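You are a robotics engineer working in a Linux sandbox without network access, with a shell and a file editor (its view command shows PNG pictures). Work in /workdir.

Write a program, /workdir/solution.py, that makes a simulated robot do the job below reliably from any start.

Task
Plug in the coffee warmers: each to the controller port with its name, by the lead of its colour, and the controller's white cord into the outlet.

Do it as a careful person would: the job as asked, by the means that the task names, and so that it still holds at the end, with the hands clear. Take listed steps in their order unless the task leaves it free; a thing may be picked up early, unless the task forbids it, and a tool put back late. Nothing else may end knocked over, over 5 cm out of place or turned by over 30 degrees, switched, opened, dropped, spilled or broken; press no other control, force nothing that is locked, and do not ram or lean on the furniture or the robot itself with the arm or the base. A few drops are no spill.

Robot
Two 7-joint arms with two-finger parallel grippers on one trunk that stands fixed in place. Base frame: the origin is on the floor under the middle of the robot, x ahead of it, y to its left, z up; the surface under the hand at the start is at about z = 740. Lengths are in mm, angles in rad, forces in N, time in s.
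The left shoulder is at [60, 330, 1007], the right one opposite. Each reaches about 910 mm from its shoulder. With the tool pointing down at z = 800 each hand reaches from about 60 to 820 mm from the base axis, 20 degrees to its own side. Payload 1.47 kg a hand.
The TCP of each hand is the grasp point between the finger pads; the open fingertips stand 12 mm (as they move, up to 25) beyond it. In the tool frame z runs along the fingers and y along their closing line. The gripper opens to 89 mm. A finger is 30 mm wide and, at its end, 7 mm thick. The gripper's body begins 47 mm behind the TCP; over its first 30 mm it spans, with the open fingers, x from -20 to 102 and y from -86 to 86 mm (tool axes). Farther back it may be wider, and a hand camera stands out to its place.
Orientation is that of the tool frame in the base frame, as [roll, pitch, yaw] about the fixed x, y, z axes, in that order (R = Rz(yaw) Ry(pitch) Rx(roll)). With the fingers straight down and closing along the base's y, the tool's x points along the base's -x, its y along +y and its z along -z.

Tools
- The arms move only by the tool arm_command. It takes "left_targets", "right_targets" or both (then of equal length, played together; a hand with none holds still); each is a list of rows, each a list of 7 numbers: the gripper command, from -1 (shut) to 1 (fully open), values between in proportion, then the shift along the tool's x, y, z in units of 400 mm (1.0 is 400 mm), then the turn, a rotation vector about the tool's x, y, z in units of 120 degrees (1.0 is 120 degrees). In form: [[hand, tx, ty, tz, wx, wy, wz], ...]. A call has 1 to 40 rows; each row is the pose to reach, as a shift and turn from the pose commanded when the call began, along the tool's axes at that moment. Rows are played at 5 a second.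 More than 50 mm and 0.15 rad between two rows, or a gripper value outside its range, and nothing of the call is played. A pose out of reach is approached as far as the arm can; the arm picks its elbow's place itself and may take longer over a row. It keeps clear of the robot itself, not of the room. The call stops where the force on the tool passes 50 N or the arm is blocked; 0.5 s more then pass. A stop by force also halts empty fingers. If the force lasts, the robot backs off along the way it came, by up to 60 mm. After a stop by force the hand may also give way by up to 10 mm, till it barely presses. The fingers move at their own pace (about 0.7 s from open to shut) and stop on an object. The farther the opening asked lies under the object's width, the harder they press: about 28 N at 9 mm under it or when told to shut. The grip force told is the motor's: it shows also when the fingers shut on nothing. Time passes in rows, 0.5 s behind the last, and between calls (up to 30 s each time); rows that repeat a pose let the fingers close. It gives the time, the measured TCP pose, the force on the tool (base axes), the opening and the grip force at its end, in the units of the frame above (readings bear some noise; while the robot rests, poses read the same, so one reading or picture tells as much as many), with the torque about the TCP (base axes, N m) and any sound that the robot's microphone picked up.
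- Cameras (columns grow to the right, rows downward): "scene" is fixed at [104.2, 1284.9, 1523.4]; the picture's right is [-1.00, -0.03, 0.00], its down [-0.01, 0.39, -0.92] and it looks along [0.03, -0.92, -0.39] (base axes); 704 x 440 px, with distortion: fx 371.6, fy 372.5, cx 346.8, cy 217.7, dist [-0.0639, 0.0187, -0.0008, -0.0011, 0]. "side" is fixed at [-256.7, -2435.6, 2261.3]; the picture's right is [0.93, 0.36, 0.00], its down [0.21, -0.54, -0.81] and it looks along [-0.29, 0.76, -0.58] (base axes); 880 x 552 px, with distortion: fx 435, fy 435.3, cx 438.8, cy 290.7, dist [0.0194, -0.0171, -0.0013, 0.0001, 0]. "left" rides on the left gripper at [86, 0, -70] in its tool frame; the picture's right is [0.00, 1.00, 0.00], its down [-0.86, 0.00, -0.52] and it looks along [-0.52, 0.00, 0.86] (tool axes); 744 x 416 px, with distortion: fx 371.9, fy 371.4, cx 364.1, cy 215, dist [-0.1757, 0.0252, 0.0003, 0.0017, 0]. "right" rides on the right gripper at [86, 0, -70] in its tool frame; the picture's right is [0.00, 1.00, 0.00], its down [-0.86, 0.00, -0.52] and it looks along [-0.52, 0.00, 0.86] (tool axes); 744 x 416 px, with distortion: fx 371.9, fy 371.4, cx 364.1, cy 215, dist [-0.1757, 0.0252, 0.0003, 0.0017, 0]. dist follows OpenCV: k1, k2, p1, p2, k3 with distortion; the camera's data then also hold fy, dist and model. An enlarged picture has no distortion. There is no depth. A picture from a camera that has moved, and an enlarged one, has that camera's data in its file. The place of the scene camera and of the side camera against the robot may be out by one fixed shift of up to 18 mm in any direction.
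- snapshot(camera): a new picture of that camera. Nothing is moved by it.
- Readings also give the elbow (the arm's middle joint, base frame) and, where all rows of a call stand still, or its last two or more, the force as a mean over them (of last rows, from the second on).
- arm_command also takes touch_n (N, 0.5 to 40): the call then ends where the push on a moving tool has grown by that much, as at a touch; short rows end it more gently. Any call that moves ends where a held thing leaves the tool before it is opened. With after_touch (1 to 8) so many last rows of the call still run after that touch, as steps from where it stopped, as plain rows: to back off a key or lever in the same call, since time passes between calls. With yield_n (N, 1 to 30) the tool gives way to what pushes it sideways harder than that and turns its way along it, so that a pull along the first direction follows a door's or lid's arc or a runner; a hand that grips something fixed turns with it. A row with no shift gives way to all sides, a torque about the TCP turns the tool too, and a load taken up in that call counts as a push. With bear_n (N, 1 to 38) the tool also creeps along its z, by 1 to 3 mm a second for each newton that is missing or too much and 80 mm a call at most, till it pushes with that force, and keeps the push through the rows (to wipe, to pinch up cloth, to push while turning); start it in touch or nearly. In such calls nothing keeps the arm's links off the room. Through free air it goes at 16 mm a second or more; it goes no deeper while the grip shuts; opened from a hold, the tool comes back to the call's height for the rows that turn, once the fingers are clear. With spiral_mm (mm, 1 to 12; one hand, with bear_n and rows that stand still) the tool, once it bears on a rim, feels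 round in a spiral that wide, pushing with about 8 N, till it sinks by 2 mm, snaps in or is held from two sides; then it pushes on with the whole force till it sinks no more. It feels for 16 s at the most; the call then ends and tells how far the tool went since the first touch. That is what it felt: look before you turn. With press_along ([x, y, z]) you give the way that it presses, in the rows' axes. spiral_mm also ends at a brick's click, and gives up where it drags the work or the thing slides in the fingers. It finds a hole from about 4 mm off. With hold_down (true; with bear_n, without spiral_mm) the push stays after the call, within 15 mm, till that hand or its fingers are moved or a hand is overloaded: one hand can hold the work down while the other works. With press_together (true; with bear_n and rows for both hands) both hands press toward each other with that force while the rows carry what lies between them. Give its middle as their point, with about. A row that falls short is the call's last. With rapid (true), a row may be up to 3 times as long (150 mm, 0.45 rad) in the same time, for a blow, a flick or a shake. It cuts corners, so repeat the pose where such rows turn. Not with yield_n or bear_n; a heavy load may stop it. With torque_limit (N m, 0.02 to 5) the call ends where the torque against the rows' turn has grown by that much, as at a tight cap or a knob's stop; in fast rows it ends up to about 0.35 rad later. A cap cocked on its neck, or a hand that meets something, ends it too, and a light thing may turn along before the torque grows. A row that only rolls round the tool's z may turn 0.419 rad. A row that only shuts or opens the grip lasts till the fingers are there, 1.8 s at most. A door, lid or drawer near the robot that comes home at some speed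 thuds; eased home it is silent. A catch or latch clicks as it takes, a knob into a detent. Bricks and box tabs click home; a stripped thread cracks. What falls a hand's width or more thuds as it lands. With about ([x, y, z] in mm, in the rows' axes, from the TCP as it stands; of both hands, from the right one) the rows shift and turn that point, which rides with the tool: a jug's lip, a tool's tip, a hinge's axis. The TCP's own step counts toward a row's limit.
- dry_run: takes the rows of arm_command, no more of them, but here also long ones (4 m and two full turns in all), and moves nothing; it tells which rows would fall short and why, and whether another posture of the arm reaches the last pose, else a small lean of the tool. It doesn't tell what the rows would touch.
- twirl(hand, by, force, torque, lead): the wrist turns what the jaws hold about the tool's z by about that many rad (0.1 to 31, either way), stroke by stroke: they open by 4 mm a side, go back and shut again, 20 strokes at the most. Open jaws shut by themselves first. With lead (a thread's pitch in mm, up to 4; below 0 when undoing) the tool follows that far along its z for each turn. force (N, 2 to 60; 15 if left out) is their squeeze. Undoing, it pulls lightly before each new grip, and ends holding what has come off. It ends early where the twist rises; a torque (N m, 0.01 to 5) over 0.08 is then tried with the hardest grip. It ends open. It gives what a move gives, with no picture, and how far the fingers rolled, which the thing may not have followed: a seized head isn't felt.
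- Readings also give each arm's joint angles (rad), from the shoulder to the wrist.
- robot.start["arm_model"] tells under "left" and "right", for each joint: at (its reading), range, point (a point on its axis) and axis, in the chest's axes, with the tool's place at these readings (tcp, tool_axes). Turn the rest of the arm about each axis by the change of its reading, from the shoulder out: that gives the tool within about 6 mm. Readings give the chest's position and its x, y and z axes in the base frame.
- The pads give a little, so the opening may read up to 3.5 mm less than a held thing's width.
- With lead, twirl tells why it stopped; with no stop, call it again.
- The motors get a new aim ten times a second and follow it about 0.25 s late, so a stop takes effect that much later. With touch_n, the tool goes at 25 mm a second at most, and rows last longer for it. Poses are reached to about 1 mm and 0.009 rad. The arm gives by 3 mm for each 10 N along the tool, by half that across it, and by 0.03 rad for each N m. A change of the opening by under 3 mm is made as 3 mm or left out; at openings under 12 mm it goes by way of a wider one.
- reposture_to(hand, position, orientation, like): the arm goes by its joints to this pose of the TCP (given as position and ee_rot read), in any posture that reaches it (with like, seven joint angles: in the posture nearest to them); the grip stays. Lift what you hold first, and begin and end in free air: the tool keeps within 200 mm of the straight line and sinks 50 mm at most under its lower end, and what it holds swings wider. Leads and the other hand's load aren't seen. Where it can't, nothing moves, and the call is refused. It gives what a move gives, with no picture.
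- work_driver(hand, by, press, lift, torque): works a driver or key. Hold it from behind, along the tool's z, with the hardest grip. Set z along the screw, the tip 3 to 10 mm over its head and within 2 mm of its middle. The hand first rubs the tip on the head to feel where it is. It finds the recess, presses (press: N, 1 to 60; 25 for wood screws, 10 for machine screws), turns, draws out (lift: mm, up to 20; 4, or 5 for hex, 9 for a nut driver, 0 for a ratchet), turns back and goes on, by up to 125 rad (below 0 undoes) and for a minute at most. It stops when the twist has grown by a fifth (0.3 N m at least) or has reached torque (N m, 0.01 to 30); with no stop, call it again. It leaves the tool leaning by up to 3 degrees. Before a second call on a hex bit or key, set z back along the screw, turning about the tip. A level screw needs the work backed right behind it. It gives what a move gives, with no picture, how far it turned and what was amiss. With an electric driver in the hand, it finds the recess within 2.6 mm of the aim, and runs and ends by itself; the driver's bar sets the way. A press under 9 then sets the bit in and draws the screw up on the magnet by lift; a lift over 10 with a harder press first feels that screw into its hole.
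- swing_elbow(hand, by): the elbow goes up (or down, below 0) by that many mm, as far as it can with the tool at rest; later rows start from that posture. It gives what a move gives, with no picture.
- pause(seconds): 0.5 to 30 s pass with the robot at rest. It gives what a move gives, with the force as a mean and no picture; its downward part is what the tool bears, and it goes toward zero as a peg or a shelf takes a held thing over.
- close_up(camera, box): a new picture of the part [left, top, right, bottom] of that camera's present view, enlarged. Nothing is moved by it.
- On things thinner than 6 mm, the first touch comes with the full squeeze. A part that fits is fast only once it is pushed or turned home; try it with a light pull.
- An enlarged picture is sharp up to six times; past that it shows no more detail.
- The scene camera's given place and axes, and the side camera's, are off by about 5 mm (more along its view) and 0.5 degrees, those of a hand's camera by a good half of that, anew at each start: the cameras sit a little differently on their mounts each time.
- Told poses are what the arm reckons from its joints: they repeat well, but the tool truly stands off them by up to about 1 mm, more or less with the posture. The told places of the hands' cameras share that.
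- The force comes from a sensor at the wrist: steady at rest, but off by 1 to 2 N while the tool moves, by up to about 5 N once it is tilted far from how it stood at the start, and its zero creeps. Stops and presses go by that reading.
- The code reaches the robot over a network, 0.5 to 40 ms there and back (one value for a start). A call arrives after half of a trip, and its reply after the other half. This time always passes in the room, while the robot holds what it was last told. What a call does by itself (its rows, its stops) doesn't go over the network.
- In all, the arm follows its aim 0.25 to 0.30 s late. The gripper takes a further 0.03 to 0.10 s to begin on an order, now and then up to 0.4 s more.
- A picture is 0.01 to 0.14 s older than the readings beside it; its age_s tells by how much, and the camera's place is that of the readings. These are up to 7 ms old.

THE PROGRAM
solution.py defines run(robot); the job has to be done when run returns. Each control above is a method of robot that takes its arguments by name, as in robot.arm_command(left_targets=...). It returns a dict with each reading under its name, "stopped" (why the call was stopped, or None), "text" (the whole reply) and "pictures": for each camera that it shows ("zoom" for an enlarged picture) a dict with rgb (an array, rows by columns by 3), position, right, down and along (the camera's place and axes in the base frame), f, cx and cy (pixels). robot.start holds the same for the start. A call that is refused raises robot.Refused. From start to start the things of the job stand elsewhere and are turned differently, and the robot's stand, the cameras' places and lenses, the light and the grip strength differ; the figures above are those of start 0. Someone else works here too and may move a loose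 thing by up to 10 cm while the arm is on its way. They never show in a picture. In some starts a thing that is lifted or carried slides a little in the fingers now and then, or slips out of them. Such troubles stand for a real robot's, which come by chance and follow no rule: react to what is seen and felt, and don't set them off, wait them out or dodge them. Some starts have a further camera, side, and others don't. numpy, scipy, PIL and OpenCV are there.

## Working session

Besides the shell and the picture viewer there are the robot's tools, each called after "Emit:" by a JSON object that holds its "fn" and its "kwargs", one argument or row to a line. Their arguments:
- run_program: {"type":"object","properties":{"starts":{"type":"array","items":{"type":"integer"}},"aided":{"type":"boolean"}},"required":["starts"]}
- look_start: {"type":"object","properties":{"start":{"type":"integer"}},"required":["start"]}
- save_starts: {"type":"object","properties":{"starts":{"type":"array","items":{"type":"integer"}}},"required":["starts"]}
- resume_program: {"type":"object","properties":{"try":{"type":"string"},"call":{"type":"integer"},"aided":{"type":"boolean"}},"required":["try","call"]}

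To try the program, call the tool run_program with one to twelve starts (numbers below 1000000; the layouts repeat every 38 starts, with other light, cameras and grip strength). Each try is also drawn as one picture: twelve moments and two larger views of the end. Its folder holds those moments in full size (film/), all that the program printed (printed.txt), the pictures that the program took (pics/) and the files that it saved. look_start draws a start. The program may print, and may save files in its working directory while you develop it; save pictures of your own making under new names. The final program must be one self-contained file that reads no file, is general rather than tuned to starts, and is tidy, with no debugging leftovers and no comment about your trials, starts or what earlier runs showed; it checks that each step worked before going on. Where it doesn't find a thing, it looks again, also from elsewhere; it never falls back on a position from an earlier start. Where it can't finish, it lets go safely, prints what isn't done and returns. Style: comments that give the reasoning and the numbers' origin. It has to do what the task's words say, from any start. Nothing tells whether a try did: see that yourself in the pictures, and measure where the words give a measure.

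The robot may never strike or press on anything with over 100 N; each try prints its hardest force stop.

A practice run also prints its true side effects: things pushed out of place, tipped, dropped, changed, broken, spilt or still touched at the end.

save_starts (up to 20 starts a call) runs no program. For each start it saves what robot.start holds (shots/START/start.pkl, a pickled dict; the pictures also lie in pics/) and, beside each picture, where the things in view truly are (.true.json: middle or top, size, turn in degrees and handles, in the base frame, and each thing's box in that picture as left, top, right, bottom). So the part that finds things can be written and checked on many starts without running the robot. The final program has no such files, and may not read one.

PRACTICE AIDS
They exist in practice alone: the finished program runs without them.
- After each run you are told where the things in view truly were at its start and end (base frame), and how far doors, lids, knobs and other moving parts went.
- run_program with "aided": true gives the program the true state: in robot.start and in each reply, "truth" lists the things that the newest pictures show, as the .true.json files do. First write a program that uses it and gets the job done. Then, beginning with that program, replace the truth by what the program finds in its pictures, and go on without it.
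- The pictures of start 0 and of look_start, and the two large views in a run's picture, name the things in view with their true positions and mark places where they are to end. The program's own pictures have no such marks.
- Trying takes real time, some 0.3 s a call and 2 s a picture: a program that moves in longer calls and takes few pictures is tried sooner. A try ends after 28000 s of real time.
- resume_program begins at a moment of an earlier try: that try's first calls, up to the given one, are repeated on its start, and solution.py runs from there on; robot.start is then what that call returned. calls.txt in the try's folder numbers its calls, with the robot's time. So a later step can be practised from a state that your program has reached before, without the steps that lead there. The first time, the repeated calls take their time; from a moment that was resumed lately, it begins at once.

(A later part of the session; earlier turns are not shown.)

```bash
cd /workdir && sed -n 420,900p dev/core.py
```

```text
class Plan:
    """The table in front of the devices as seen from above, a pixel to the mm."""

    def __init__(self, view, row, middle, size, height):
        self.low = np.append(middle[:2] - np.array(size) / 2, row.origin[2] + height)
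        points = (self.low + grid(np.arange(size[0]), np.arange(size[1]), [0])).reshape(*size, 3)
        rgb = sample(view.rgb, view.project(points))
        seen = np.isfinite(rgb[..., 0])
        # Whatever stands above the table by the devices is drawn beyond their foot.
        ahead = row.gap(points) > 0
        rgb = np.nan_to_num(rgb)
        self.masks = {colour: mask & ahead for colour, mask in colour_masks(rgb).items()}
        grey = rgb.mean(2)
        usual = np.median(grey[seen & ahead]) if (seen & ahead).any() else 128
        coarse = np.where(seen & ahead, grey, usual)[::5, ::5].clip(0, 255).astype(np.uint8)
        table = cv2.resize(cv2.medianBlur(coarse, 21), grey.shape[::-1]).astype(np.float32)
        # White plastic is a fifth brighter than the table or more, as far as the camera has room for that.
        lead = np.clip(0.55 * (view.rgb.max() - table), 10, 0.17 * table)
        self.masks["white"] = (rgb.min(2) > table + lead) & ahead
        gaudy = np.ptp(rgb, axis=2) > np.maximum(0.3 * rgb.max(2), 30)
        gaudy &= ~cv2.dilate(np.uint8(sum(self.masks.values())), np.ones((7, 7), np.uint8)).astype(bool)
        # Shadows keep half the light.  Right beside a plug they are darker, but only a few mm wide.
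        dark = cv2.morphologyEx(np.uint8(grey < 0.45 * table), cv2.MORPH_OPEN, np.ones((7, 7), np.uint8)) > 0
        self.masks["clutter"] = (gaudy | dark) & (row.gap(points) > 8)

    def at(self, mask, points):
        """A mask's values at points of the base frame; the border stands for what lies beyond."""
        i, j = (np.clip(np.rint(points[..., k] - self.low[k]).astype(int), 0, mask.shape[k] - 1) for k in (0, 1))
        return mask[i, j]

    def others(self, colour):
        """Everything that is neither table nor of this colour."""
        return np.any([mask for c, mask in self.masks.items() if c != colour], 0)

    def plugs(self, colour):
        """The plugs of this colour, best first: a thick body, a cord behind it and nothing ahead."""
        kind = MAINS if colour == "white" else BARREL
        own = self.masks[colour]
        r, h = kind.width / 2, kind.length / 2
        depth = cv2.distanceTransform(np.pad(np.uint8(own), 1), cv2.DIST_L2, 5)[1:-1, 1:-1]
        cores = np.argwhere(depth[::2, ::2] > 0.55 * r) * 2
        if not len(cores):
            return []
        cores = self.low + np.c_[cores, np.zeros(len(cores))]
        # Another cord lying over the plug counts for half.
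        filled = own + 0.5 * np.any([m for c, m in self.masks.items() if c not in (colour, "clutter")], 0)
        zones = [(filled, 1.0, grid(np.linspace(2 - h, h - 2, 7), [-0.72 * r, 0.72 * r], [0])),
                 (filled, 0.4, grid(np.linspace(-h - 28, -h - 6, 6), [0], [0])),
                 (own, -0.5, grid([h + r + 2, h + r + 7], [-0.6 * r, 0, 0.6 * r], [0])),
                 (own, -0.4, grid(np.linspace(-h, h, 5), [-1.2 * r - 3, 1.2 * r + 3], [0])),
                 (own, -0.3, grid([-h - r - 3, -h - r - 8], [-0.4 * r - 4.5, 0.4 * r + 4.5], [0]))]
        yaws = np.arange(-180, 180, 4)
        scores = np.array([sum(weight * self.at(mask, cores[:, None] + zone @ axes(yaw).T).mean(1)
                               for mask, weight, zone in zones) for yaw in yaws])
        found = []
        while scores.max() > 0.9:
            # Of the poses that fit equally well, the middle one.
            k, i = np.unravel_index(scores.argmax(), scores.shape)
            near = np.linalg.norm(cores - cores[i], axis=1) < kind.length + 10
            ks, js = np.nonzero((scores > scores.max() - 0.03) & near & (abs(wrap(yaws - yaws[k])) < 30)[:, None])
            yaw = wrap(yaws[ks], yaws[k]).mean()
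            found.append(Plug(colour, cores[js].mean(0) + h * axes(yaw)[:, 0], yaw))
            scores[:, near] = 0
        return found

    def ends(self, colour, toward):
        """Guesses at a hidden plug: where each piece of its lead ends toward +y or -y, the farthest first."""
        count, labels = cv2.connectedComponents(np.uint8(self.masks[colour]))
        ends = []
        for label in range(1, count):
            points = self.low + np.pad(np.argwhere(labels == label), ((0, 0), (0, 1)))
            tip = points[np.argmax(toward * points[:, 1])]
            near = points[np.linalg.norm(points - tip, axis=1) < 40]
            ends.append(Plug(colour, tip, heading(tip - near.mean(0))))
        return sorted((end for end in ends if self.has_cord(end)), key=lambda end: -toward * end.front[1])

    def has_cord(self, plug):
        """Whether some 100 mm of cord can be followed from it."""
        return len(self.holds(plug)) > 12

    def holds(self, plug):
        """Places along a lead as (point, heading, width): the plug, then every 5 mm of its cord."""
        own = cv2.GaussianBlur(np.float32(self.masks[plug.colour]), (0, 0), 2)
        trail = own + 0.3 * self.others(plug.colour)  # it may pass under another
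        point, yaw = plug.point(-plug.kind.length - 8), plug.yaw
        points = [point]
        while 5 * len(points) < plug.kind.tail:
            turns = np.arange(-36, 37, 4)
            ways = np.array([-axes(yaw + turn)[:, 0] for turn in turns])
            score = self.at(trail, point + ways[:, None] * np.arange(3, 13)[:, None]).mean(1) - abs(turns) / 400
            if score.max() < 0.2:
                break
            yaw, point = yaw + turns[score.argmax()], point + 5 * ways[score.argmax()]
            points.append(point)
        cord = [(np.mean(points[i - 3:i + 4], 0), heading(points[i - 3] - points[i + 3]), CORD)
                for i in range(4, len(points) - 3)]
        return [(plug.point(-plug.kind.length / 2), plug.yaw, plug.kind.width)] + cord

    def in_the_way(self, colour, middle, yaw, width, opening):
        """What the fingers would meet, coming down round a thing of this colour and width."""
        out = opening / 2 + FINGER + 1
        zone = grid(np.arange(-16, 16.1), np.arange(-out, out + 0.1), [0])
        points = middle + zone @ axes(yaw).T
        beside = abs(zone[:, 1]) > width * 0.65 + 4
        # Less than 15 square mm is noise, or a graze.
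        return {c for c, mask in self.masks.items() if self.at(mask, points[beside | (c != colour)]).sum() > 15}


# ---------------------------------------------------------------- the hands

def finger_model():
    """The open fingertips in the tool frame, and covers that hide where the fingers go on."""
    parts = [box([-15, 46.6, -8], [15, 53, 12], 0.7), box([-14, 44.4, -8], [14.3, 47.6, 10.9], 0.7)]
    covers = [box([-16, 43, -40], [17, 58, -2], 0.5)]
    return [[solid * [1, side, 1] for solid in solids for side in (-1, 1)] for solids in (parts, covers)]


def hand_corners(opening):
    """The hand's outermost points in the tool frame: fingertips, fingers, knuckles, camera."""
    w = opening / 2
    return np.concatenate([grid([-15, 15], [-w - FINGER, w + FINGER], [TIPS]),
                           grid([-15, 15], [-w - 14, w + 14], [0]),
                           grid([-20, 20], [-w - 52, w + 52], [TIPS - 63]),
                           grid([102], [-45, 45], [-47])])


class Hand:
    def __init__(self, robot, name):
        self.robot, self.name = robot, name
        self.side = 1 if name == "left" else -1
        self.shoulder = np.array(robot.start["chest position"]) + robot.start["arm_model"][name]["point"][0]
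        self.opening = OPEN
        self.angles = np.zeros(3)  # yaw, tilt, roll; yaw counts on past half a turn, as the wrist does
        self.camera_shift, self.gains = np.zeros(3), np.ones(3)
        self.sounds = ""
        self.read(robot.start)

    def read(self, reply):
        self.position = np.array(reply[f"{self.name}_position"], float)
        self.axes = Rotation.from_euler("xyz", reply[f"{self.name}_ee_rot"]).as_matrix()
        yaw, pitch, roll = Rotation.from_matrix(self.axes @ tool_axes((0, 0, 0))).as_euler("ZYX", degrees=True)
        self.angles = np.array([wrap(yaw, self.angles[0]), -pitch, roll])
        self.force = np.array(reply[f"{self.name}_ft_force"], float)
        self.width = reply[f"{self.name}_grip_width"]
        self.sounds += " ".join(line for line in reply["text"].splitlines() if line.startswith("heard"))

    # Reach

    def reaches(self, position, angles):
        """By the arm model the wrist lies 247 mm behind the TCP and 76 mm off the tool's axis,
        and at most 649 mm from the shoulder; 635 keeps the elbow a little bent."""
        along = tool_axes(angles)[:, 2]
        arm = position - 247 * along - self.shoulder
        return np.hypot(np.linalg.norm(np.cross(arm, along)) - 76, arm @ along) < 635

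    def wrist_yaw(self, position, yaw, margin=0.0):
        """This yaw as the wrist can take it, or None.

        The last joint ends where the camera looks straight away from the
        shoulder; the elbow adds about 30 degrees.  More than 200 degrees the
        other way would wind a cord round the fingers on the way back.
        """
        middle = heading(position - self.shoulder) + 85 * self.side
        yaw = wrap(yaw, middle)
        return yaw if abs(yaw - middle) <= 115 - margin else None

    # Moving

    def play(self, steps, **options):
        """Play (shift, turn) rows in the tool's axes; returns why they were stopped, if so."""
        grip = 2 * self.opening / OPEN - 1
        rows = [[grip, *map(float, shift / 400), *map(float, turn / 120)] for shift, turn in steps]
        reply = self.robot.arm_command(**{f"{self.name}_targets": rows}, **options)
        self.read(reply)
        return reply["stopped"]

    def move(self, position, angles=None, step=35.0):
        """Go there in a straight line through free air."""
        angles = self.angles if angles is None else np.array(angles, float)
        # Rows count from the pose last commanded, so a hand that was pressing on something needs a second go.
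        for _ in range(2):
            start, first = self.position, self.angles
            count = 1 + int(max(np.linalg.norm(position - start) / step, abs(angles - first).sum() / 7))
            # Twenty rows a call keep each call's turn under half a circle.
            for shares in np.array_split(np.arange(1, count + 1) / count, 1 + (count - 1) // 20):
                steps = [((start + share * (position - start) - self.position) @ self.axes,
                          Rotation.from_matrix(self.axes.T @ tool_axes(first + share * (angles - first)))
                          .as_rotvec(degrees=True)) for share in shares]
                stopped = self.play(steps + steps[-1:])
                if stopped:
                    raise Setback(stopped)
            if np.linalg.norm(self.position - position) < 6 and abs(self.angles - angles).max() < 3:
                return
            if np.linalg.norm(self.force) > 8:
                break
        raise Setback(f"the {self.name} hand fell short of {np.round(position)}")

    def settle(self, position, angles):
        """Move, and correct the millimetre by which the arm may miss."""
        for _ in range(3):
            self.move(position, angles, step=20)
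            if np.linalg.norm(self.position - position) < 0.6:
                break

    def shift(self, vector, step=10.0, turn=np.zeros(3), **options):
        """Shift (and turn by a rotation vector) from the pose last commanded, not from the one reached."""
        count = min(1 + int(np.linalg.norm(vector) / step), 39)
        steps = [(vector @ self.axes * i / count, turn @ self.axes * i / count) for i in range(1, count + 1)]
        return self.play(steps + steps[-1:], **options)

    def grip(self, opening):
        """Open or shut the fingers; five rows are the second that they need."""
        self.opening = opening
        return self.play([(np.zeros(3), np.zeros(3))] * 5)

    def within_reach(self, position, angles):
        """That place, drawn back from the devices as far as the arm's length demands."""
        return next((position - back * X for back in range(0, 150, 5) if self.reaches(position - back * X, angles)),
                    position)

    def posture(self, position, yaw):
        """Rough joint angles for a pose, with the elbow out to its own side.

        That keeps the arm off the upright upper arm, where joints 1 and 3 spin,
        and leaves the last joint room to turn the hand from the socket outward.
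        """
        inward = -self.side * np.radians(heading(position - self.shoulder))
        return [inward - 1.3, 0.8, 1.4, 2.1, -0.85, 1.0, inward + self.side * np.radians(yaw) - 2.6]

    def travel(self, position, angles, opening=OPEN):
        """Go there with empty fingers, by the joints, which may let the hand sink by 50 mm on the way."""
        level = TABLE + ROW_HEIGHT + TIPS + 50
        if self.position[2] < level - 5:
            self.move(self.within_reach(np.append(self.position[:2], level), self.angles))
        above = self.within_reach(np.append(position[:2], max(level, position[2])), angles)
        try:
            reply = self.robot.reposture_to(
                hand=self.name, position=above.tolist(),
                orientation=Rotation.from_matrix(tool_axes(angles)).as_euler("xyz").tolist(),
                like=[float(angle) for angle in self.posture(above, angles[0])])
            self.angles = np.array(angles, float)
            self.read(reply)
        except self.robot.Refused:
            self.move(above, angles)
        self.opening = opening
        self.move(position, angles)

    # Looking

    def look(self):
        picture = self.robot.snapshot(camera=self.name)["pictures"][self.name]
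        return View(picture, self.axes @ self.camera_shift, self.gains)

    def look_closely(self, point, size):
        """An enlarged picture of about `size` mm round a point."""
        picture = self.robot.start["pictures"][self.name]
        x, y, z = (point - self.position) @ self.axes - self.camera_shift - [86, 0, -70]
        depth = -0.52 * x + 0.86 * z  # the camera's place and axes on the hand are as told
        middle = np.array([y, -0.86 * x - 0.52 * z]) / depth * picture["f"] + [picture["cx"], picture["cy"]]
        half = size / 2 / depth * picture["f"]
        middle = np.clip(middle, half, np.array(picture["rgb"].shape[1::-1]) - half)
        reply = self.robot.close_up(camera=self.name, box=[int(v) for v in (*middle - half, *middle + half)])
        return View(reply["pictures"]["zoom"], self.axes @ self.camera_shift, self.gains)

    def calibrate(self):
        """Find the camera's colour cast from the grey table, and its true place on the hand
        (some mm off the told one) from the outline of the open fingers."""
        self.camera_shift, self.gains = np.zeros(3), np.ones(3)
        view = self.look()
        bright = view.rgb.max(2)
        grey = view.rgb[(np.ptp(view.rgb, axis=2) < 0.25 * bright) & (bright > 80) & (bright < 240)]
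        cast = np.median(grey, 0)
        self.gains = cast.mean() / cast
        fingers = finger_model()
        self.camera_shift, met = fit_outline(
            view, -bright, lambda x: [placed(solids, self.position - self.axes @ x, self.axes) for solids in fingers],
            np.zeros(3), [5] * 3, (8, 5, 2, 1, 1))
        return met > 0.85


# ---------------------------------------------------------------- the job

GRIP_BACK = 22.0  # TCP behind a plug's front: the hand, 20 mm ahead of the TCP, then clears a device
PLUG_ROOM = 56.0  # so far from the devices a plug that lies along them can be picked up, the hand leaning
CORD_ROOM = 75.0  # the same for a cord, the hand upright
PLAIN = 0.22      # least strength of the edges along a plug that is really there
HOME = 3.5        # a plug that is home never seems to stand out farther
MOST_TRIES = 20   # steps and setbacks spent on one socket before it is given up


class Job:
    def __init__(self, robot):
        self.robot = robot
        self.left, self.right = Hand(robot, "left"), Hand(robot, "right")
        self.sockets = []
        self.row = None

    @property
    def table(self):
        return self.row.origin[2] if self.row else TABLE

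    def park(self, hand):
        """High up and out to its own side, clear of the things and of the other hand."""
        place = np.array([400.0, 330.0 * hand.side, 1080.0])
        if np.linalg.norm(hand.position - place) > 20:
            hand.travel(place, (15 * hand.side, 0, 0))

    def make_way(self, hand):
        self.park(self.left if hand is self.right else self.right)

    # Finding the sockets

    def survey(self):
        for hand in (self.left, self.right):
            # From these places the fingers stand out against the table.
            for x, y in ((330, 230), (280, 180), (380, 280)):
                hand.travel(np.array([x, y * hand.side, 950.0]), (0, 0, 0))
                if hand.calibrate():
                    break
            else:
                raise Setback(f"the {hand.name} camera does not show its fingers")
        self.find_ports()

    def glance(self, hand, x, y):
        """A picture of the devices' fronts, from above their tops."""
        self.make_way(hand)
        hand.travel(np.array([x, y, 905.0]), (0, 28, 0))
        return hand.look()

    def study(self, hand, place, size=50):
        """An enlarged picture of a socket, from just before and above it."""
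        self.make_way(hand)
        position = place - 65 * X + 55 * Z
        tilt = next((t for t in range(0, 30, 5) if hand.reaches(position + 80 * Z, (0, t, 0))), 30)
        if np.linalg.norm(hand.position - position) < 200 and abs(hand.position[2] - position[2]) < 20:
            hand.opening = OPEN
            hand.move(position, (0, tilt, 0))
        else:
            hand.travel(position, (0, tilt, 0))
        return hand.look_closely(place, size)

    def find_ports(self):
        sightings = []
        stops = [(530, -180), (530, 0), (530, 170), (530, 380),
                 (570, -280), (570, -90), (570, 80), (570, 280), (570, 460),
                 (470, -230), (470, -50), (470, 130), (470, 400)]
        for x, y in stops:
            sightings += find_rings(self.glance(self.left if y > 50 else self.right, x, y))
            rings = []
            for _, colour, place in sorted(sightings, key=lambda sighting: -sighting[0]):
                if all(np.linalg.norm(p - place) > 30 for _, p in rings):
                    rings.append((colour, place))
            pairs = [[p for c, p in rings if c == colour] for colour in COLOURS]
            if all(len(pair) == 2 for pair in pairs):
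                break
        else:
            raise Setback("the six ports were not found")
        # The controller has the three rings of different colours that lie closest together.
        choice = min(grid(*[[0, 1]] * 3), key=lambda c: np.ptp([pair[i][1] for pair, i in zip(pairs, c)]))
        sockets = []
        for colour, pair, i in zip(COLOURS, pairs, choice):
            sockets += [Socket(colour, "controller", pair[i], self.right),
                        Socket(colour, "warmer", pair[1 - i], self.left)]
        for socket in sorted(sockets, key=lambda s: -s.place[1]):
            for offset in (0 * Y, 15 * Y, -15 * Y):
                place = fit_ring(self.study(socket.hand, socket.place + offset), socket.colour, socket.place)
                if place is not None:
                    socket.place = place
                    break
            else:
                raise Setback(f"{socket} was not made out")
        places = np.array([socket.place for socket in sockets])
        slope = np.polyfit(places[:, 1], places[:, 0], 1)[0]
        self.row = Row(places.mean(0) - PORT_HEIGHT * Z, heading([1, -slope]))
        self.sockets = sockets

    def find_outlet(self):
        """The outlet stands in the row, beyond its last port."""
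        last = min((socket.place for socket in self.sockets), key=lambda place: place[1])
        for back, aside in ((150, 120), (120, 170), (180, 60), (150, 260), (110, 100)):
            guess = find_outlet(self.glance(self.right, last[0] - back, last[1] - aside), self.row)
            place = None if guess is None else fit_outlet(self.study(self.right, guess), self.row, guess)
            if place is not None:
                self.sockets.append(Socket("white", "outlet", place, self.right))
                return
        raise Setback("the outlet was not found")

    # Finding a plug

    def overview(self, hand, y, nearer=0.0, height=3.0):
        """A plan of the table round y, from 440 mm above it."""
        self.make_way(hand)
        y = np.clip(y, -400, 50) if hand is self.right else np.clip(y, -50, 400)
        hand.travel(np.array([455.0 - nearer, y, self.table + 360]), (0, -8, 0))
        return Plan(hand.look(), self.row, np.array([510.0, y]), (520, 900), height)

    def partner(self, socket):
        return next((s for s in self.sockets if s.colour == socket.colour and s is not socket), None)

    def side_of(self, socket):
        """Whether it lies toward +y or -y from the other socket of its lead; 0 for the outlet."""
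        return np.sign(socket.place[1] - (self.partner(socket) or socket).place[1])

    def plug_for(self, socket, plan):
        """The loose plug that belongs in this socket: of a lead's two, the one on its side."""
        partner = self.partner(socket)
        plugs = [p for p in plan.plugs(socket.colour) if self.row.gap(p.front) > 4]  # the others are seated
        if partner is None:
            # Other white things stand about; the plug is the one with a cord, which leads to the controller.
            controller = min((s.place for s in self.sockets if s.device == "controller"), key=lambda p: p[1])
            return next((p for p in plugs if plan.has_cord(p) and np.linalg.norm(p.front - controller) < 380), None)
        toward = self.side_of(socket)
        if not partner.filled and len(plugs) < 2:
            plugs = [p for p in plugs if toward * (p.front[1] - (socket.place[1] + partner.place[1]) / 2) > -100]
        return max(plugs[:2], key=lambda p: toward * p.front[1], default=None)

    def confirm(self, hand, *guesses):
        """A plug's exact pose from an enlarged picture, or None if the thing is not shaped like it."""
        kind = guesses[0].kind
        for guess in guesses:
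            guess.front[2] = self.table + kind.width / 2
        view = hand.look_closely(guesses[0].point(-kind.length / 2), 80)
        # A guess may be out along the plug; of a slim one, the relief's end may have been taken for the front.
        errors = [(0, 0), (-9, 0), (9, 0)] + [(-41, 180)] * (kind is BARREL)
        plug, met = max((fit_lying(view, Plug(guess.colour, guess.point(along), wrap(guess.yaw + turn)))
                         for guess in guesses for along, turn in errors), key=lambda fit: fit[1])
        return plug if met > 0.5 else None

    def search(self, sockets):
        """The socket to serve next, the loose plugs by socket and the plan; None if five looks show no plug."""
        hand = sockets[0].hand
        other = self.left if hand is self.right else self.right
        y = np.mean([s.place[1] for s in sockets]) if hand is self.right else 400
        height = 14.0 if sockets[0].colour == "white" else 5.0
        for looker, aside, nearer in ((hand, 0, 0), (hand, 0, 110), (hand, -170 * hand.side, -30),
                                      (hand, -85 * hand.side, 40), (other, 0, 40)):
            plan = self.overview(looker, y + aside, nearer, height)
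            plugs = {socket: plug for socket in sockets if (plug := self.plug_for(socket, plan))}
            for socket in sorted(plugs, key=lambda s: self.rank(s, plugs, plan)):
                if plug := self.confirm(looker, plugs[socket]):
                    return socket, {**plugs, socket: plug}, plan
        return None

    # Picking up

    def stance(self, hand, middle, yaw, opening, most_lean):
        """Tool angles for gripping across `yaw` at a point of the table, or None.

        By the devices the knuckles need room, so the hand leans away from them
        as little as will do.  It keeps 3 mm clear.
        """
        yaw = hand.wrist_yaw(middle, yaw)
        if yaw is None:
            return None
        away = -np.sign(np.sin(np.radians(yaw - self.row.yaw)))
        for lean in np.arange(0, most_lean + 0.1, 2.5):
            angles = np.array([yaw, 0, away * lean])
            position = self.grip_position(middle, angles, opening)
            corners = position + hand_corners(opening) @ tool_axes(angles).T
            if self.row.gap(corners).min() > 3 and hand.reaches(position + 50 * Z, angles):
                return angles
        return None

    def grip_position(self, middle, angles, opening):
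        """The TCP with `middle` halfway between the fingers and their tips down on the table."""
        frame = tool_axes(angles)
        lowest = (hand_corners(opening) @ frame.T)[:, 2].min()
        return middle + frame[:, 2] * (self.table - lowest - middle[2]) / frame[2, 2]

    def hover(self, hand, middle, angles, opening):
        """Look from 50 mm above a grip, where the fingers hide nothing of it."""
        self.make_way(hand)
        hand.travel(self.grip_position(middle, angles, opening) + 50 * Z, angles, opening)
        return Plan(hand.look(), self.row, middle, (200, 200), middle[2] - self.table)

    def touch_down(self, hand, position, angles):
        """Lower the fingertips till they touch; returns how far above `position` that was."""
        hand.settle(position + 50 * Z, angles)
        # Nothing that lies on the table is as high as 18 mm, but a cord may hang there.
```

```bash
cd /workdir && sed -n 900,1400p dev/core.py
```

```text
        # Nothing that lies on the table is as high as 18 mm, but a cord may hang there.
        if hand.shift(-32 * Z, step=4, touch_n=6):
            raise Setback("the fingers met something above the table")
        hand.settle(position + 18 * Z, angles)
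        hand.shift(-21 * Z, step=1.0, touch_n=3)
        return hand.position[2] - position[2]

    def pick_up(self, hand, plug, flipped=False):
        """Grip a plug that lies on the table.  Returns it as then seen, or None if it is hemmed in."""
        kind = plug.kind
        opening = kind.width + (6 if kind is BARREL else 10)
        # Leaning by more than 15 degrees, the pads would not reach round a barrel plug.
        most_lean = 15 if kind is BARREL else 0
        back = kind.length / 2 if flipped else GRIP_BACK
        angles = self.stance(hand, plug.point(-back), plug.yaw + 180 * flipped, opening, most_lean)
        if angles is None:
            return None
        plan = self.hover(hand, plug.point(-back), angles, opening)
        seen = [p for p in plan.plugs(plug.colour) if np.linalg.norm(p.front - plug.front) < 40]
        plug = self.confirm(hand, *seen, plug)
        if plug is None:
            raise Setback("the plug is no longer there")
        middle = plug.point(-back)
        angles = self.stance(hand, middle, plug.yaw + 180 * flipped, opening, most_lean)
        # So near, the hand's shadow leaves only the coloured leads to be told from the table.
        if angles is None or plan.in_the_way(plug.colour, middle, plug.yaw, kind.width, opening) & set(COLOURS):
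            return None
        if self.touch_down(hand, self.grip_position(middle, angles, opening), angles) > 3:
            raise Setback("the fingers came down on something")
        # A leaning hand's lower finger rises as it shuts; the hand sinks by as much.
        sink = (opening - kind.width) / 2 * abs(np.sin(np.radians(angles[2])))
        hand.opening = 0
        hand.play([(-sink * Z @ hand.axes, np.zeros(3))] * 5)
        if abs(hand.width - kind.width) > 2.5:
            raise Setback(f"the fingers shut to {hand.width} mm on the {plug.colour} plug")
        return plug

    def lift(self, hand, height):
        """Raise what is held by `height`, and draw back to where the hand can turn (85 mm from the row)."""
        hand.move(hand.position + 12 * Z, step=6)
        back = max(85 - self.row.gap(hand.position), 0)
        hand.move(hand.position + (height - 12) * Z - back * self.row.inward, step=15)

    def let_go(self, hand):
        """Open enough to leave a plug without stirring its neighbours, and rise clear."""
        hand.grip(min(max(hand.width, hand.opening) + 12, OPEN))
        hand.shift(30 * Z)

    # Making a plug fit to be picked up

    def free_spot(self, hand, plan, plug, yaw, shunned=()):
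        """Where a plug's front may be laid: clear of other things and of the shunned places, near by, in reach."""
        room = cv2.distanceTransform(np.uint8(~plan.others(plug.colour)), cv2.DIST_L2, 5)
        spots = plug.front + grid(np.arange(-220, 121, 10), np.arange(-200, 201, 10), [0])
        body = spots[:, None] + np.arange(-70, 11, 10)[:, None] * axes(yaw)[:, 0]
        score = np.minimum(plan.at(room, body).min(1), 40) - 0.06 * np.linalg.norm(spots - plug.front, axis=1)
        if len(shunned):
            score += np.minimum(np.linalg.norm((spots[:, None] - shunned)[..., :2], axis=2).min(1), 55)
        score -= 0.5 * np.maximum(110 - self.row.gap(body).min(1), 0) + np.maximum(350 - body[..., 0].min(1), 0)
        score -= np.maximum(np.linalg.norm((spots - hand.shoulder)[:, :2], axis=1) - 620, 0)
        # Toward the cord it always has slack; the other way it might tug at the far end.
        score -= 0.3 * np.maximum((spots - plug.front) @ axes(plug.yaw)[:, 0], 0)
        return spots[score.argmax()]

    def lay_down(self, hand, position, angles):
        hand.move(np.append(position[:2], hand.position[2]), angles, step=20)
        hand.shift((self.table + TIPS + 1 - hand.position[2]) * Z, step=4, touch_n=4)
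        self.let_go(hand)

    def draw_out(self, hand, plug, spots, plan):
        """Move a lead's end off the first of these spots and onto none of them.

        It is gripped as near to that spot as it lies free.  Returns whether there was such a hold.
        """
        holds = plan.holds(plug)
        for i in np.argsort([np.linalg.norm(hold[0] - spots[0]) for hold in holds]):
            point, yaw, width = holds[i]
            point, opening = np.append(point[:2], self.table + width / 2), width + 13
            stances = [a for turn in (0, 180) if (a := self.stance(hand, point, yaw + turn, opening, 0)) is not None]
            if stances and not plan.in_the_way(plug.colour, point, yaw, width, opening + 2):
                break
        else:
            return False
        angles = stances[0]
        near = self.hover(hand, point, angles, opening)
        zone = point + grid(np.arange(-12, 13), np.arange(-opening / 2, opening / 2 + 0.1), [0]) @ axes(yaw).T
        own = near.at(near.masks[plug.colour], zone)
        if own.sum() < 10 * CORD:
            raise Setback(f"the {plug.colour} lead is no longer there")
        self.touch_down(hand, self.grip_position(zone[own].mean(0), angles, opening), angles)
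        hand.grip(0)
        if not 1 < hand.width < width + 5:
            raise Setback(f"the fingers shut to {hand.width} mm on the {plug.colour} lead")
        # The lead moves along with the hand up to some 50 mm beyond the hold.
        end = np.array([hold[0] for hold in holds[:i + 10]]) - plug.front
        spot = self.free_spot(hand, plan, plug, plug.yaw, np.concatenate([spot - end for spot in spots]))
        # From a far hold the plug only follows a pull along the cord.
        goal = hand.position + spot - plug.front + 0.25 * (point - plug.front)
        # The bend behind a seated plug gives 40 mm of slack.
        for anchor in (s.place for s in self.sockets if s.filled and s.colour == plug.colour):
            share = (np.linalg.norm(point - anchor) + 40) / np.linalg.norm(goal - anchor)
            goal = anchor + min(share, 1) * (goal - anchor)
        # A barrel plug is lifted over its neighbours; the mains plug is dragged, so that it stays upright.
        self.lift(hand, min(25 + 0.6 * np.linalg.norm(point - plug.front), 110) if plug.kind is BARREL else 20)
        self.lay_down(hand, goal, angles)
        return True

    def hook(self, hand, plug, plan):
        """Sweep a lead's end away from the devices with shut fingers, slanted in behind its plug or cord.

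        At 40 degrees only the fingertips come near the wall.  Their lower edge
        then stands 15 mm from it, and the lead's own width is needed besides.
        Returns whether there was a place for this, 50 mm aside from any seated plug.
        """
        inward = self.row.inward

        def landing(point, width):
            return point + min(width + 6, self.row.gap(point) - 15) * inward

        def fitness(hold):
            point, _, width = hold
            others = plan.in_the_way(plug.colour, landing(point, width) + 3 * inward, self.row.yaw + 90, 0, 0)
            return min(self.row.gap(point) - width - 15, 0), not others - {plug.colour}

        holds = [hold for hold in plan.holds(plug)[:50]
                 if all(abs(hold[0][1] - s.place[1]) > 50 for s in self.sockets if s.filled)]
        if not holds:
            return False
        point, _, width = max(holds, key=fitness)
        angles = np.array([self.row.yaw + 90 * hand.side, 0, -40 * hand.side])
        edge = np.append(landing(point, width)[:2], self.table)
        position = edge - tool_axes(angles) @ [0, FINGER * hand.side, TIPS]
        self.make_way(hand)
        hand.travel(position + 70 * Z, angles, 0)
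        self.touch_down(hand, position, angles)
        hand.shift(0.7 * Z)
        far = PLUG_ROOM if width > CORD and self.cramped(plug) else max(self.row.gap(point) + 35, CORD_ROOM)
        stopped = hand.shift(-(far - width - self.row.gap(edge)) * inward, step=4, touch_n=8)
        hand.shift(20 * Z + 4 * inward)
        if stopped:
            raise Setback(f"the {plug.colour} lead could not be swept out")
        return True

    def make_room(self, socket, plugs, plan):
        """Free this socket's plug.  Of the leads that lie too close, the outermost is moved first.

        A plug that is cramped by the devices is swept out, so it needs the room where it will then lie.
        """
        hand, plug = socket.hand, plugs[socket]
        cramped = self.cramped(plug)
        sweep = cramped * (PLUG_ROOM + 4 - self.row.gap(plug.point(-GRIP_BACK)))
        swept = Plug(plug.colour, plug.front - sweep * self.row.inward, plug.yaw)
        spots = [p.point(-GRIP_BACK) for p in [swept, *plugs.values()] if p is not plug]
        close = self.in_the_way(swept, plan, 14) | {plug.colour}

        def gap(p):
            return self.row.gap(min((hold[0] for hold in plan.holds(p)), key=lambda h: np.linalg.norm(h - spots[0])))

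        # Where that has not helped, the other is moved for a change.
        for p in sorted((p for p in plugs.values() if p.colour in close), key=gap, reverse=socket.tries % 4 != 0):
            if p is plug and cramped and self.hook(hand, plug, plan) or self.draw_out(hand, p, spots, plan):
                return
        if not self.hook(hand, plug, plan):
            raise Setback(f"the {plug.colour} plug cannot be got at")

    def uncover(self, socket):
        """A plug that is nowhere to be seen is in its socket after all, or hidden and is drawn out by its cord."""
        socket.tries += 3
        self.check(socket, snapped=False)
        if socket.filled:
            return
        if socket.kind is BARREL:
            plan = self.overview(socket.hand, socket.place[1])
            for end in plan.ends(socket.colour, self.side_of(socket)):
                if self.draw_out(socket.hand, end, [end.front], plan):
                    return
        raise Setback(f"the {socket.colour} plug was not found")

    def turn_round(self, hand, plug, plan):
        """Turn a plug that points where the wrist cannot follow, gripping it the other way round."""
        plug = self.pick_up(hand, plug, flipped=True)
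        if plug is None:
            return False
        # Of the turns that the wrist can make, the one that leaves the plug best for the next grip.
        turns = [t for t in range(-150, 151, 10) if hand.wrist_yaw(hand.position, hand.angles[0] + t, 15) is not None
                 and abs(hand.wrist_yaw(hand.position, hand.angles[0] + t) - hand.angles[0] - t) < 1]
        turn = min(turns, key=lambda t: abs(wrap(plug.yaw + t - 60 * hand.side)) + 0.2 * abs(t))
        goal = self.free_spot(hand, plan, plug, plug.yaw + turn) - plug.kind.length / 2 * axes(plug.yaw + turn)[:, 0]
        self.lift(hand, 30)
        self.lay_down(hand, goal, (hand.angles[0] + turn, 0, 0))
        return True

    # Plugging in

    def in_hand(self, hand, kind, front, pitch):
        """Where the held plug's front now is in the tool frame, and its pitch against the hand."""
        if abs(hand.width - kind.width) > 2.5:
            raise Setback("the plug has left the fingers")
        frame = hand.axes @ tool_axes((0, 0, 0)) @ axes(0, pitch)
        place = hand.position + hand.axes @ (front * [1, 0, 1])  # the fingers centre it
        view = hand.look_closely(place - (kind.length / 2 + 2) * frame[:, 0], 62)
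        offset, strength = fit_from_behind(view, kind.held(hand.width), kind.cord, place, frame, [3.5, 0.3, 3.5, 7])
        if strength < PLAIN:
            raise Setback("the held plug was not made out")
        return (place + frame @ offset[:3] - hand.position) @ hand.axes, pitch + offset[3]

    def aim(self, socket, front, pitch):
        """The tool pose at which a held plug's pins just reach the socket; `front` is in the tool frame."""
        hand, kind = socket.hand, socket.kind
        pins = front + tool_axes((0, 0, 0)) @ axes(0, pitch)[:, 0] * kind.pins
        # Leaning toward the device, the hand would soon touch it; the socket takes up the rest.
        tilt = max(-pitch, -3)
        # A round plug may be rolled, which brings the wrist nearer to its shoulder.
        for roll in range(0, 31 if kind is BARREL else 1, 5):
            angles = np.array([self.row.yaw, tilt, -roll * hand.side])
            position = socket.place - tool_axes(angles) @ pins
            if hand.reaches(position + kind.pins * self.row.inward, angles):
                break
        return position, angles

    def push_home(self, socket, mouth, angles):
        """Push till the plug snaps in; at the TCP's place `mouth` its pins just reach the socket.

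        Returns how deep the hand got.  The arm gives like a spring of 2.5 N a mm
        and dips as it does, so each step also sets the hand upright again and
        yields to what the socket pushes sideways.
        """
        hand, inward, pins = socket.hand, self.row.inward, socket.kind.pins
        hand.sounds, rest = hand.sounds.replace("snap", ""), hand.force

        def step(ahead):
            force = hand.force - rest
            give = np.clip(0.15 * (force - force @ inward * inward), -1, 1) + 0.15 * ahead * Z
            upright = Rotation.from_matrix(tool_axes(angles) @ hand.axes.T).as_rotvec(degrees=True)
            return hand.shift(ahead * inward + give, step=1.5, turn=0.7 * upright)

        hand.shift(((mouth - hand.position) @ inward + pins) * inward, step=1.0, touch_n=4)
        for _ in range(30):
            depth, push = (hand.position - mouth) @ inward, (rest - hand.force) @ inward
            # Plugs take up to 35 N.  Deeper than the pins are long, the plug is sliding in the fingers.
            # It snaps in 2 mm short of home, and 20 N take it the rest of the way.
            most = 20 if "snap" in hand.sounds else 41 if depth > 2.5 else 14
            if push > most or depth > pins + 3 or step(2.0):
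                break
        for _ in range(6):
            push = (rest - hand.force) @ inward
            if push < 2:
                break
            step(-push / 3.2)
        return depth

    def insert(self, socket, plug, plan):
        """Carry the plug that has just been gripped to the socket and push it home."""
        hand, kind, inward = socket.hand, socket.kind, self.row.inward
        front, pitch = (plug.front - hand.position) @ hand.axes, 0.0
        self.lift(hand, 55)
        mouth, angles = self.aim(socket, front * [1, 0, 1], pitch)
        hand.move(np.append((mouth - 45 * inward)[:2], hand.position[2]), angles, step=25)
        # Should the pins miss, they are tried a little to each side.
        for miss in (0 * Z, 1.5 * Z, -2 * Z, 2 * Y, -2 * Y):
            hand.move(mouth - 22 * inward, angles, step=10)
            front, pitch = self.in_hand(hand, kind, front, pitch)
            # It has to stand out of the fingers (15 mm), lie well between their tips and about level.
            if -front[0] < 17.5 or front[2] > TIPS - 1 or not -14 < pitch < (9 if kind is BARREL else 5):
                break
            mouth, angles = self.aim(socket, front, pitch)
            hand.settle(mouth + miss - 4 * inward, angles)
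            if self.push_home(socket, mouth + miss, angles) > 2.5 or "snap" in hand.sounds:
                self.let_go(hand)
                return
            hand.shift(-5 * inward)
        goal = self.free_spot(hand, plan, Plug(plug.colour, socket.place - 110 * inward, 0), 0) - GRIP_BACK * X
        self.lay_down(hand, goal, (self.row.yaw, 0, 0))
        raise Setback(f"the {plug.colour} plug did not go in and was laid down")

    def standoff(self, socket):
        """How far the plug in this socket still stands out, or None if there is none."""
        kind, frame = socket.kind, axes(self.row.yaw)
        guess = socket.place - kind.pins / 3 * self.row.inward
        view = self.study(socket.hand, socket.place - 20 * self.row.inward, 70)
        if kind is BARREL:
            shoulder = view.project(guess + np.arange(-30, -18)[:, None] * self.row.inward)
            there = np.median(sample(view.tint(socket.colour), shoulder[None])) > 15
        else:
            there = fit_outlet(view, self.row, socket.place) is None
        if not there:
            return None
        offset, _ = fit_from_behind(view, kind.seated, kind.cord, guess, frame, [kind.pins / 2, 0.7, 0.7, 2])
        # The camera looks down at 45 degrees, so a plug that seems high seems as much farther in.
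        return kind.pins / 3 - offset[0] - offset[2]

    def press_home(self, socket):
        """Push a plug home by its shoulder, the fingers astride its relief.

        This takes no friction, so it works where the plug has slid in the grip.
        """
        hand, kind, inward = socket.hand, socket.kind, self.row.inward
        mouth, angles = self.aim(socket, np.array([-kind.length - 15, 0, TIPS - kind.width / 2 - 2]), 0)
        start = mouth + (kind.pins - socket.standoff - 3) * inward
        hand.opening = kind.width + 14
        hand.move(start + 40 * Z, angles)
        hand.settle(start, angles)
        hand.grip(kind.neck + 1)
        self.push_home(socket, mouth, angles)
        hand.shift(-2 * inward)
        self.let_go(hand)

    def check(self, socket, snapped):
        """See whether this socket's plug is home, and press it home if it is only part of the way in.

        The camera tells that to 2 mm, so a plug that was heard to snap in gets the benefit of the doubt.
        """
        socket.standoff = self.standoff(socket)
        for _ in range(2):
            if socket.filled and socket.standoff > (HOME if snapped else HOME / 2):
                self.press_home(socket)
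                socket.standoff, snapped = self.standoff(socket), True

    # The order of work

    def in_the_way(self, plug, plan, slack):
        """What fingers that stand `slack` wider than a plug would meet in gripping it."""
        width = plug.kind.width
        return plan.in_the_way(plug.colour, plug.point(-GRIP_BACK), plug.yaw, width, width + slack)

    def cramped(self, plug):
        """Whether a plug lies along the devices with too little room for even a leaning hand."""
        return self.row.gap(plug.point(-GRIP_BACK)) < 20 + 27 * abs(np.sin(np.radians(plug.yaw - self.row.yaw)))

    def rank(self, socket, plugs, plan):
        """Sorts the sockets so that no loose plug ends up under a lead that is plugged in.

        First come the plugs that need room, as a lead drags along what lies
        against it.  Then those whose cord will cover no other plug: it leaves its
        socket within a fan, between straight out and 45 degrees toward its other
        end, till it is back where it lay.  What has often failed comes last.
        """
        plug, side = plugs[socket], self.side_of(socket)
        tangled = self.in_the_way(plug, plan, -2) & {p.colour for p in plugs.values()}
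        far = max(self.row.gap(plug.front), 150) + 40
        covered = 0
        for grip in (p.point(-GRIP_BACK) for p in plugs.values() if p is not plug):
            aside, out = side * (socket.place[1] - grip[1]), self.row.gap(grip)
            covered = max(covered, min(aside + 40, out + 10 - aside, far - out))
        return (socket.tries // 6, not self.cramped(plug), not tangled, covered // 15,
                bool(self.in_the_way(plug, plan, 3)), side * socket.place[1])

    def work_on(self, sockets):
        """One step toward filling one of these sockets, which all belong to one hand."""
        found = self.search(sockets)
        if found is None:
            self.uncover(min(sockets, key=lambda s: s.tries))
            return
        socket, plugs, plan = found
        hand, plug = socket.hand, plugs[socket]
        socket.tries += 1
        print(f"{socket}: {plug.colour} plug at {np.round(plug.front[:2])}, heading {plug.yaw:.0f}")
        if not self.cramped(plug) and not self.in_the_way(plug, plan, 3):
            if hand.wrist_yaw(plug.front, plug.yaw) is None:
                if self.turn_round(hand, plug, plan):
                    return
            elif held := self.pick_up(hand, plug):
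                self.insert(socket, held, plan)
                self.check(socket, snapped="snap" in hand.sounds)
                return
        self.make_room(socket, plugs, plan)

    def release(self, hand):
        """Put down whatever the hand still holds; by the devices that may be a plug in its socket."""
        if hand.opening == 0 and hand.width > 1:
            if self.row.gap(hand.position) > 50:
                hand.shift((self.table + TIPS - hand.position[2]) * Z, step=4, touch_n=4)
            self.let_go(hand)

    def attempt(self, step, *arguments):
        """Take a step; after a setback both hands let go.  Returns whether it went through."""
        try:
            step(*arguments)
            return True
        except (Setback, self.robot.Refused) as setback:
            print(f"setback: {setback}")
            for hand in (self.left, self.right):
                self.release(hand)
            return False

    def empty(self):
        """The sockets to serve next: those of the first device that has any left."""
        for device in ("controller", "warmer", "outlet"):
            if sockets := [s for s in self.sockets if s.device == device and not s.filled and s.tries < MOST_TRIES]:
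                return sockets
        return []

    def fill(self):
        while sockets := self.empty():
            if not self.attempt(self.work_on, sockets):
                for socket in sockets:
                    socket.tries += 1

    def popped(self):
        """Whether a plug was heard to come out: a later step may have pulled at its cord."""
        return "pop" in self.left.sounds + self.right.sounds

    def inspect(self):
        for socket in sorted(self.sockets, key=lambda s: -s.place[1]):
            self.attempt(self.check, socket, not self.popped())

    def run(self):
        if self.attempt(self.survey) or self.attempt(self.survey):
            self.fill()
            if self.popped():
                self.inspect()
                self.fill()
            if not self.attempt(self.find_outlet):
                self.attempt(self.find_outlet)
            for _ in range(3):
                self.fill()
                self.inspect()
                if not self.empty():
                    break
        for hand in (self.right, self.left):
            self.attempt(self.park, hand)
        undone = [str(s) for s in self.sockets if not s.filled or s.standoff > HOME]
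        undone += ["the ports"] * (not self.sockets) + ["the outlet"] * (len(self.sockets) < 7)
        print(f"not done: {', '.join(undone)}" if undone else "all seven plugs are in")


def run(robot):
    Job(robot).run()
```

```bash
cd /workdir && cat dev/build.sh && sh dev/build.sh && cat dev/hooks.py && ls runs | tail -12
```

```text
cd /workdir; cat dev/core.py dev/hooks.py $1 > solution.py; python3 -c "import solution"


# ======================= DEV HOOKS =======================
import pickle as _pk, time as _tm, traceback as _tb
_run = run
_LOG = []
_STATE = {}
_STATES = {}
_BASE = [0]
class _Proxy:
    def __init__(s, robot):
        s._r = robot; s.start = robot.start; s.Refused = robot.Refused
        _LOG.append(('start', {}, _pack(robot.start)))
    def __getattr__(s, name):
        f = getattr(s._r, name)
        def call(**kw):
            try: r = f(**kw)
            except s.Refused as e:
                print('    [refused]', name, str(e)[:200]); raise
            _LOG.append((name, kw, _pack(r)))
            if r.get('truth'): _STATE['truth'] = r['truth']
            if r.get('stopped') and 'touch_n' not in kw: print('    [stopped]', _n(), r['stopped'])
            for l in r['text'].splitlines():
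                if l.startswith('heard') and 'snap' not in l: print('    [', _n(), l, ']')
            return r
        return call
def _pack(r):
    d = dict(r); d['pictures'] = {}
    for k, p in r.get('pictures', {}).items():
        q = dict(p); q['rgb'] = cv2.imencode('.png', p['rgb'])[1]; d['pictures'][k] = q
    return d
def _n(): return _BASE[0] + len(_LOG) - 1
def _truth(kind, front, frame):
    ts = [t for t in _STATE.get('truth', []) if 'plug' in t['name']]
    c = front + frame[:, 0] * (-15.7 if kind is BARREL else -13)
    if not ts: return ''
    t = min(ts, key=lambda t: np.linalg.norm(c - t['centre']))
    return f"err {np.round((c - t['centre']) @ frame, 1)} tilt {t['tilt']}"
_fp = fit_lying; _FITS = []
def fit_lying(view, plug):
    _FITS.append(_fp(view, plug)); return _FITS[-1]
_cf = Job.confirm
def _confirm(s, *a):
    _FITS.clear(); r = _cf(s, *a); p, met = max(_FITS, key=lambda f: f[1])
    print(f'    [lying {_n()}] {np.round(p.front,1)} yaw {p.yaw:.1f} pitch {p.pitch:.1f} met {met:.2f}', [round(float(f[1]), 2) for f in _FITS], _truth(p.kind, p.front, axes(p.yaw, p.pitch)))
    return r
Job.confirm = _confirm
_fb = fit_from_behind
def fit_from_behind(view, layers, cord, front, frame, spread):
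    o, st = _fb(view, layers, cord, front, frame, spread); kind = BARREL if cord is BARREL.cord else MAINS
    print(f'    [behind {_n()}] {np.round(o,1)} strength {st:.2f}', _truth(kind, front + frame @ o[:3], frame @ axes(0, o[3])))
    return o, st
for _name in ('uncover', 'make_room', 'draw_out', 'hook', 'turn_round', 'press_home', 'lay_down', 'inspect'):
    if hasattr(Job, _name):
        def _w(s, *a, _f=getattr(Job, _name), _m=_name, **k):
            print(f'    [{_m} {_n()}]', *[x.colour for x in a if isinstance(x, Plug)]); return _f(s, *a, **k)
        setattr(Job, _name, _w)
_sv = Job.survey
def _survey(s):
    _sv(s)
    print('[cal]', np.round(s.left.camera_shift, 1), np.round(s.right.camera_shift, 1), 'row', np.round(s.row.origin, 1), round(s.row.yaw, 2), 'call', len(_LOG)-1)
    print('[sockets]', ' '.join(f'{k.colour[0]}{k.device[0]}{np.round(k.place,1)}' for k in s.sockets))
Job.survey = _survey
_td = Job.touch_down
def _touch(s, hand, p, a):
    h = _td(s, hand, p, a); print(f'    [touch {_n()}] {h:.1f} angles {np.round(a,1)}'); return h
Job.touch_down = _touch
_ih = Job.in_hand
def _inh(s, *a):
    f, p = _ih(s, *a); print(f'    held at {np.round(f, 1)} pitch {p:.1f}'); return f, p
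Job.in_hand = _inh
_so = Job.standoff
def _sto(s, k):
    o = _so(s, k); print(f'    standoff {k} {o if o is None else round(o, 1)}'); return o
Job.standoff = _sto
_ph = Job.push_home
def _push(s, k, mouth, angles):
    n = len(_LOG); h = k.hand; rest = h.force; d = _ph(s, k, mouth, angles); out = []
    for l in _LOG[n:]:
        r = l[2]; p = np.array(r[h.name + '_position']) - mouth; f = np.array(r[h.name + '_ft_force']) - rest
        out.append(f"{p[0]:.1f}/{-f[0]:.0f}" + ('*' if 'snap' in r['text'] else ''))
        if 'snap' in r['text']: out[-1] += f"({p[1]:.1f},{p[2]:.1f})"
    print('    push', ' '.join(out)); return d
Job.push_home = _push
_rk = Job.rank
def _rank(s, k, plugs, plan):
    r = _rk(s, k, plugs, plan); p = plugs[k]
    print(f'      rank {k.colour} gap {s.row.gap(p.point(-22)):.0f} y {p.point(-22)[1]:.0f} yaw {p.yaw:.0f}', [float(x) for x in r[:5]], s.in_the_way(p, plan, 3) or ''); return r
Job.rank = _rank
_wo = Job.work_on
def _snap(s):
    return dict(row=(s.row.origin.tolist(), s.row.yaw),
        sockets=[(k.colour, k.device, k.place.tolist(), k.hand.name, k.standoff) for k in s.sockets],
        hands={h.name: dict(camera_shift=h.camera_shift.tolist(), gains=np.array(h.gains, float).tolist(), opening=float(h.opening), angles=h.angles.tolist()) for h in (s.left, s.right)})
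def _work(s, k):
    _STATES[_BASE[0] + len(_LOG)-1] = _snap(s)
    print(f'[call {_BASE[0] + len(_LOG)-1}]'); return _wo(s, k)
Job.work_on = _work
def run(robot):
    np.set_printoptions(suppress=True); t = _tm.process_time()
    try: _run(_Proxy(robot))
    except Exception: print(_tb.format_exc())
    finally:
        _pk.dump(_LOG, open('log.pkl', 'wb')); _pk.dump(_STATES, open('states.pkl', 'wb')); print('[cpu]', round(_tm.process_time() - t), 'pics', sum(len(l[2]['pictures']) for l in _LOG))
_run2 = run
def run(robot):
    import builtins, io
    buf = io.StringIO(); real = builtins.print
    def _p(*a, **k): real(*a, **k, file=buf)
    globals()['print'] = _p
    try: _run2(robot)
    finally:
        open('trace.txt', 'w').write(buf.getvalue())
        lines = [l for l in buf.getvalue().splitlines() if any(w in l for w in ('setback', 'not done', 'Error', 'stopped', 'heard: p', 'heard: t', 'refused', '[cpu', '[hook', '[uncover', '[draw', '[turn', '[press', 'seven'))]
        real('\n'.join(l[:130] for l in lines[-12:]))
021_start40
021_start42
021_start44
021_start49
022_start12
022_start13
022_start14
022_start15
022_start16
022_start17
022_start18
022_start19
```

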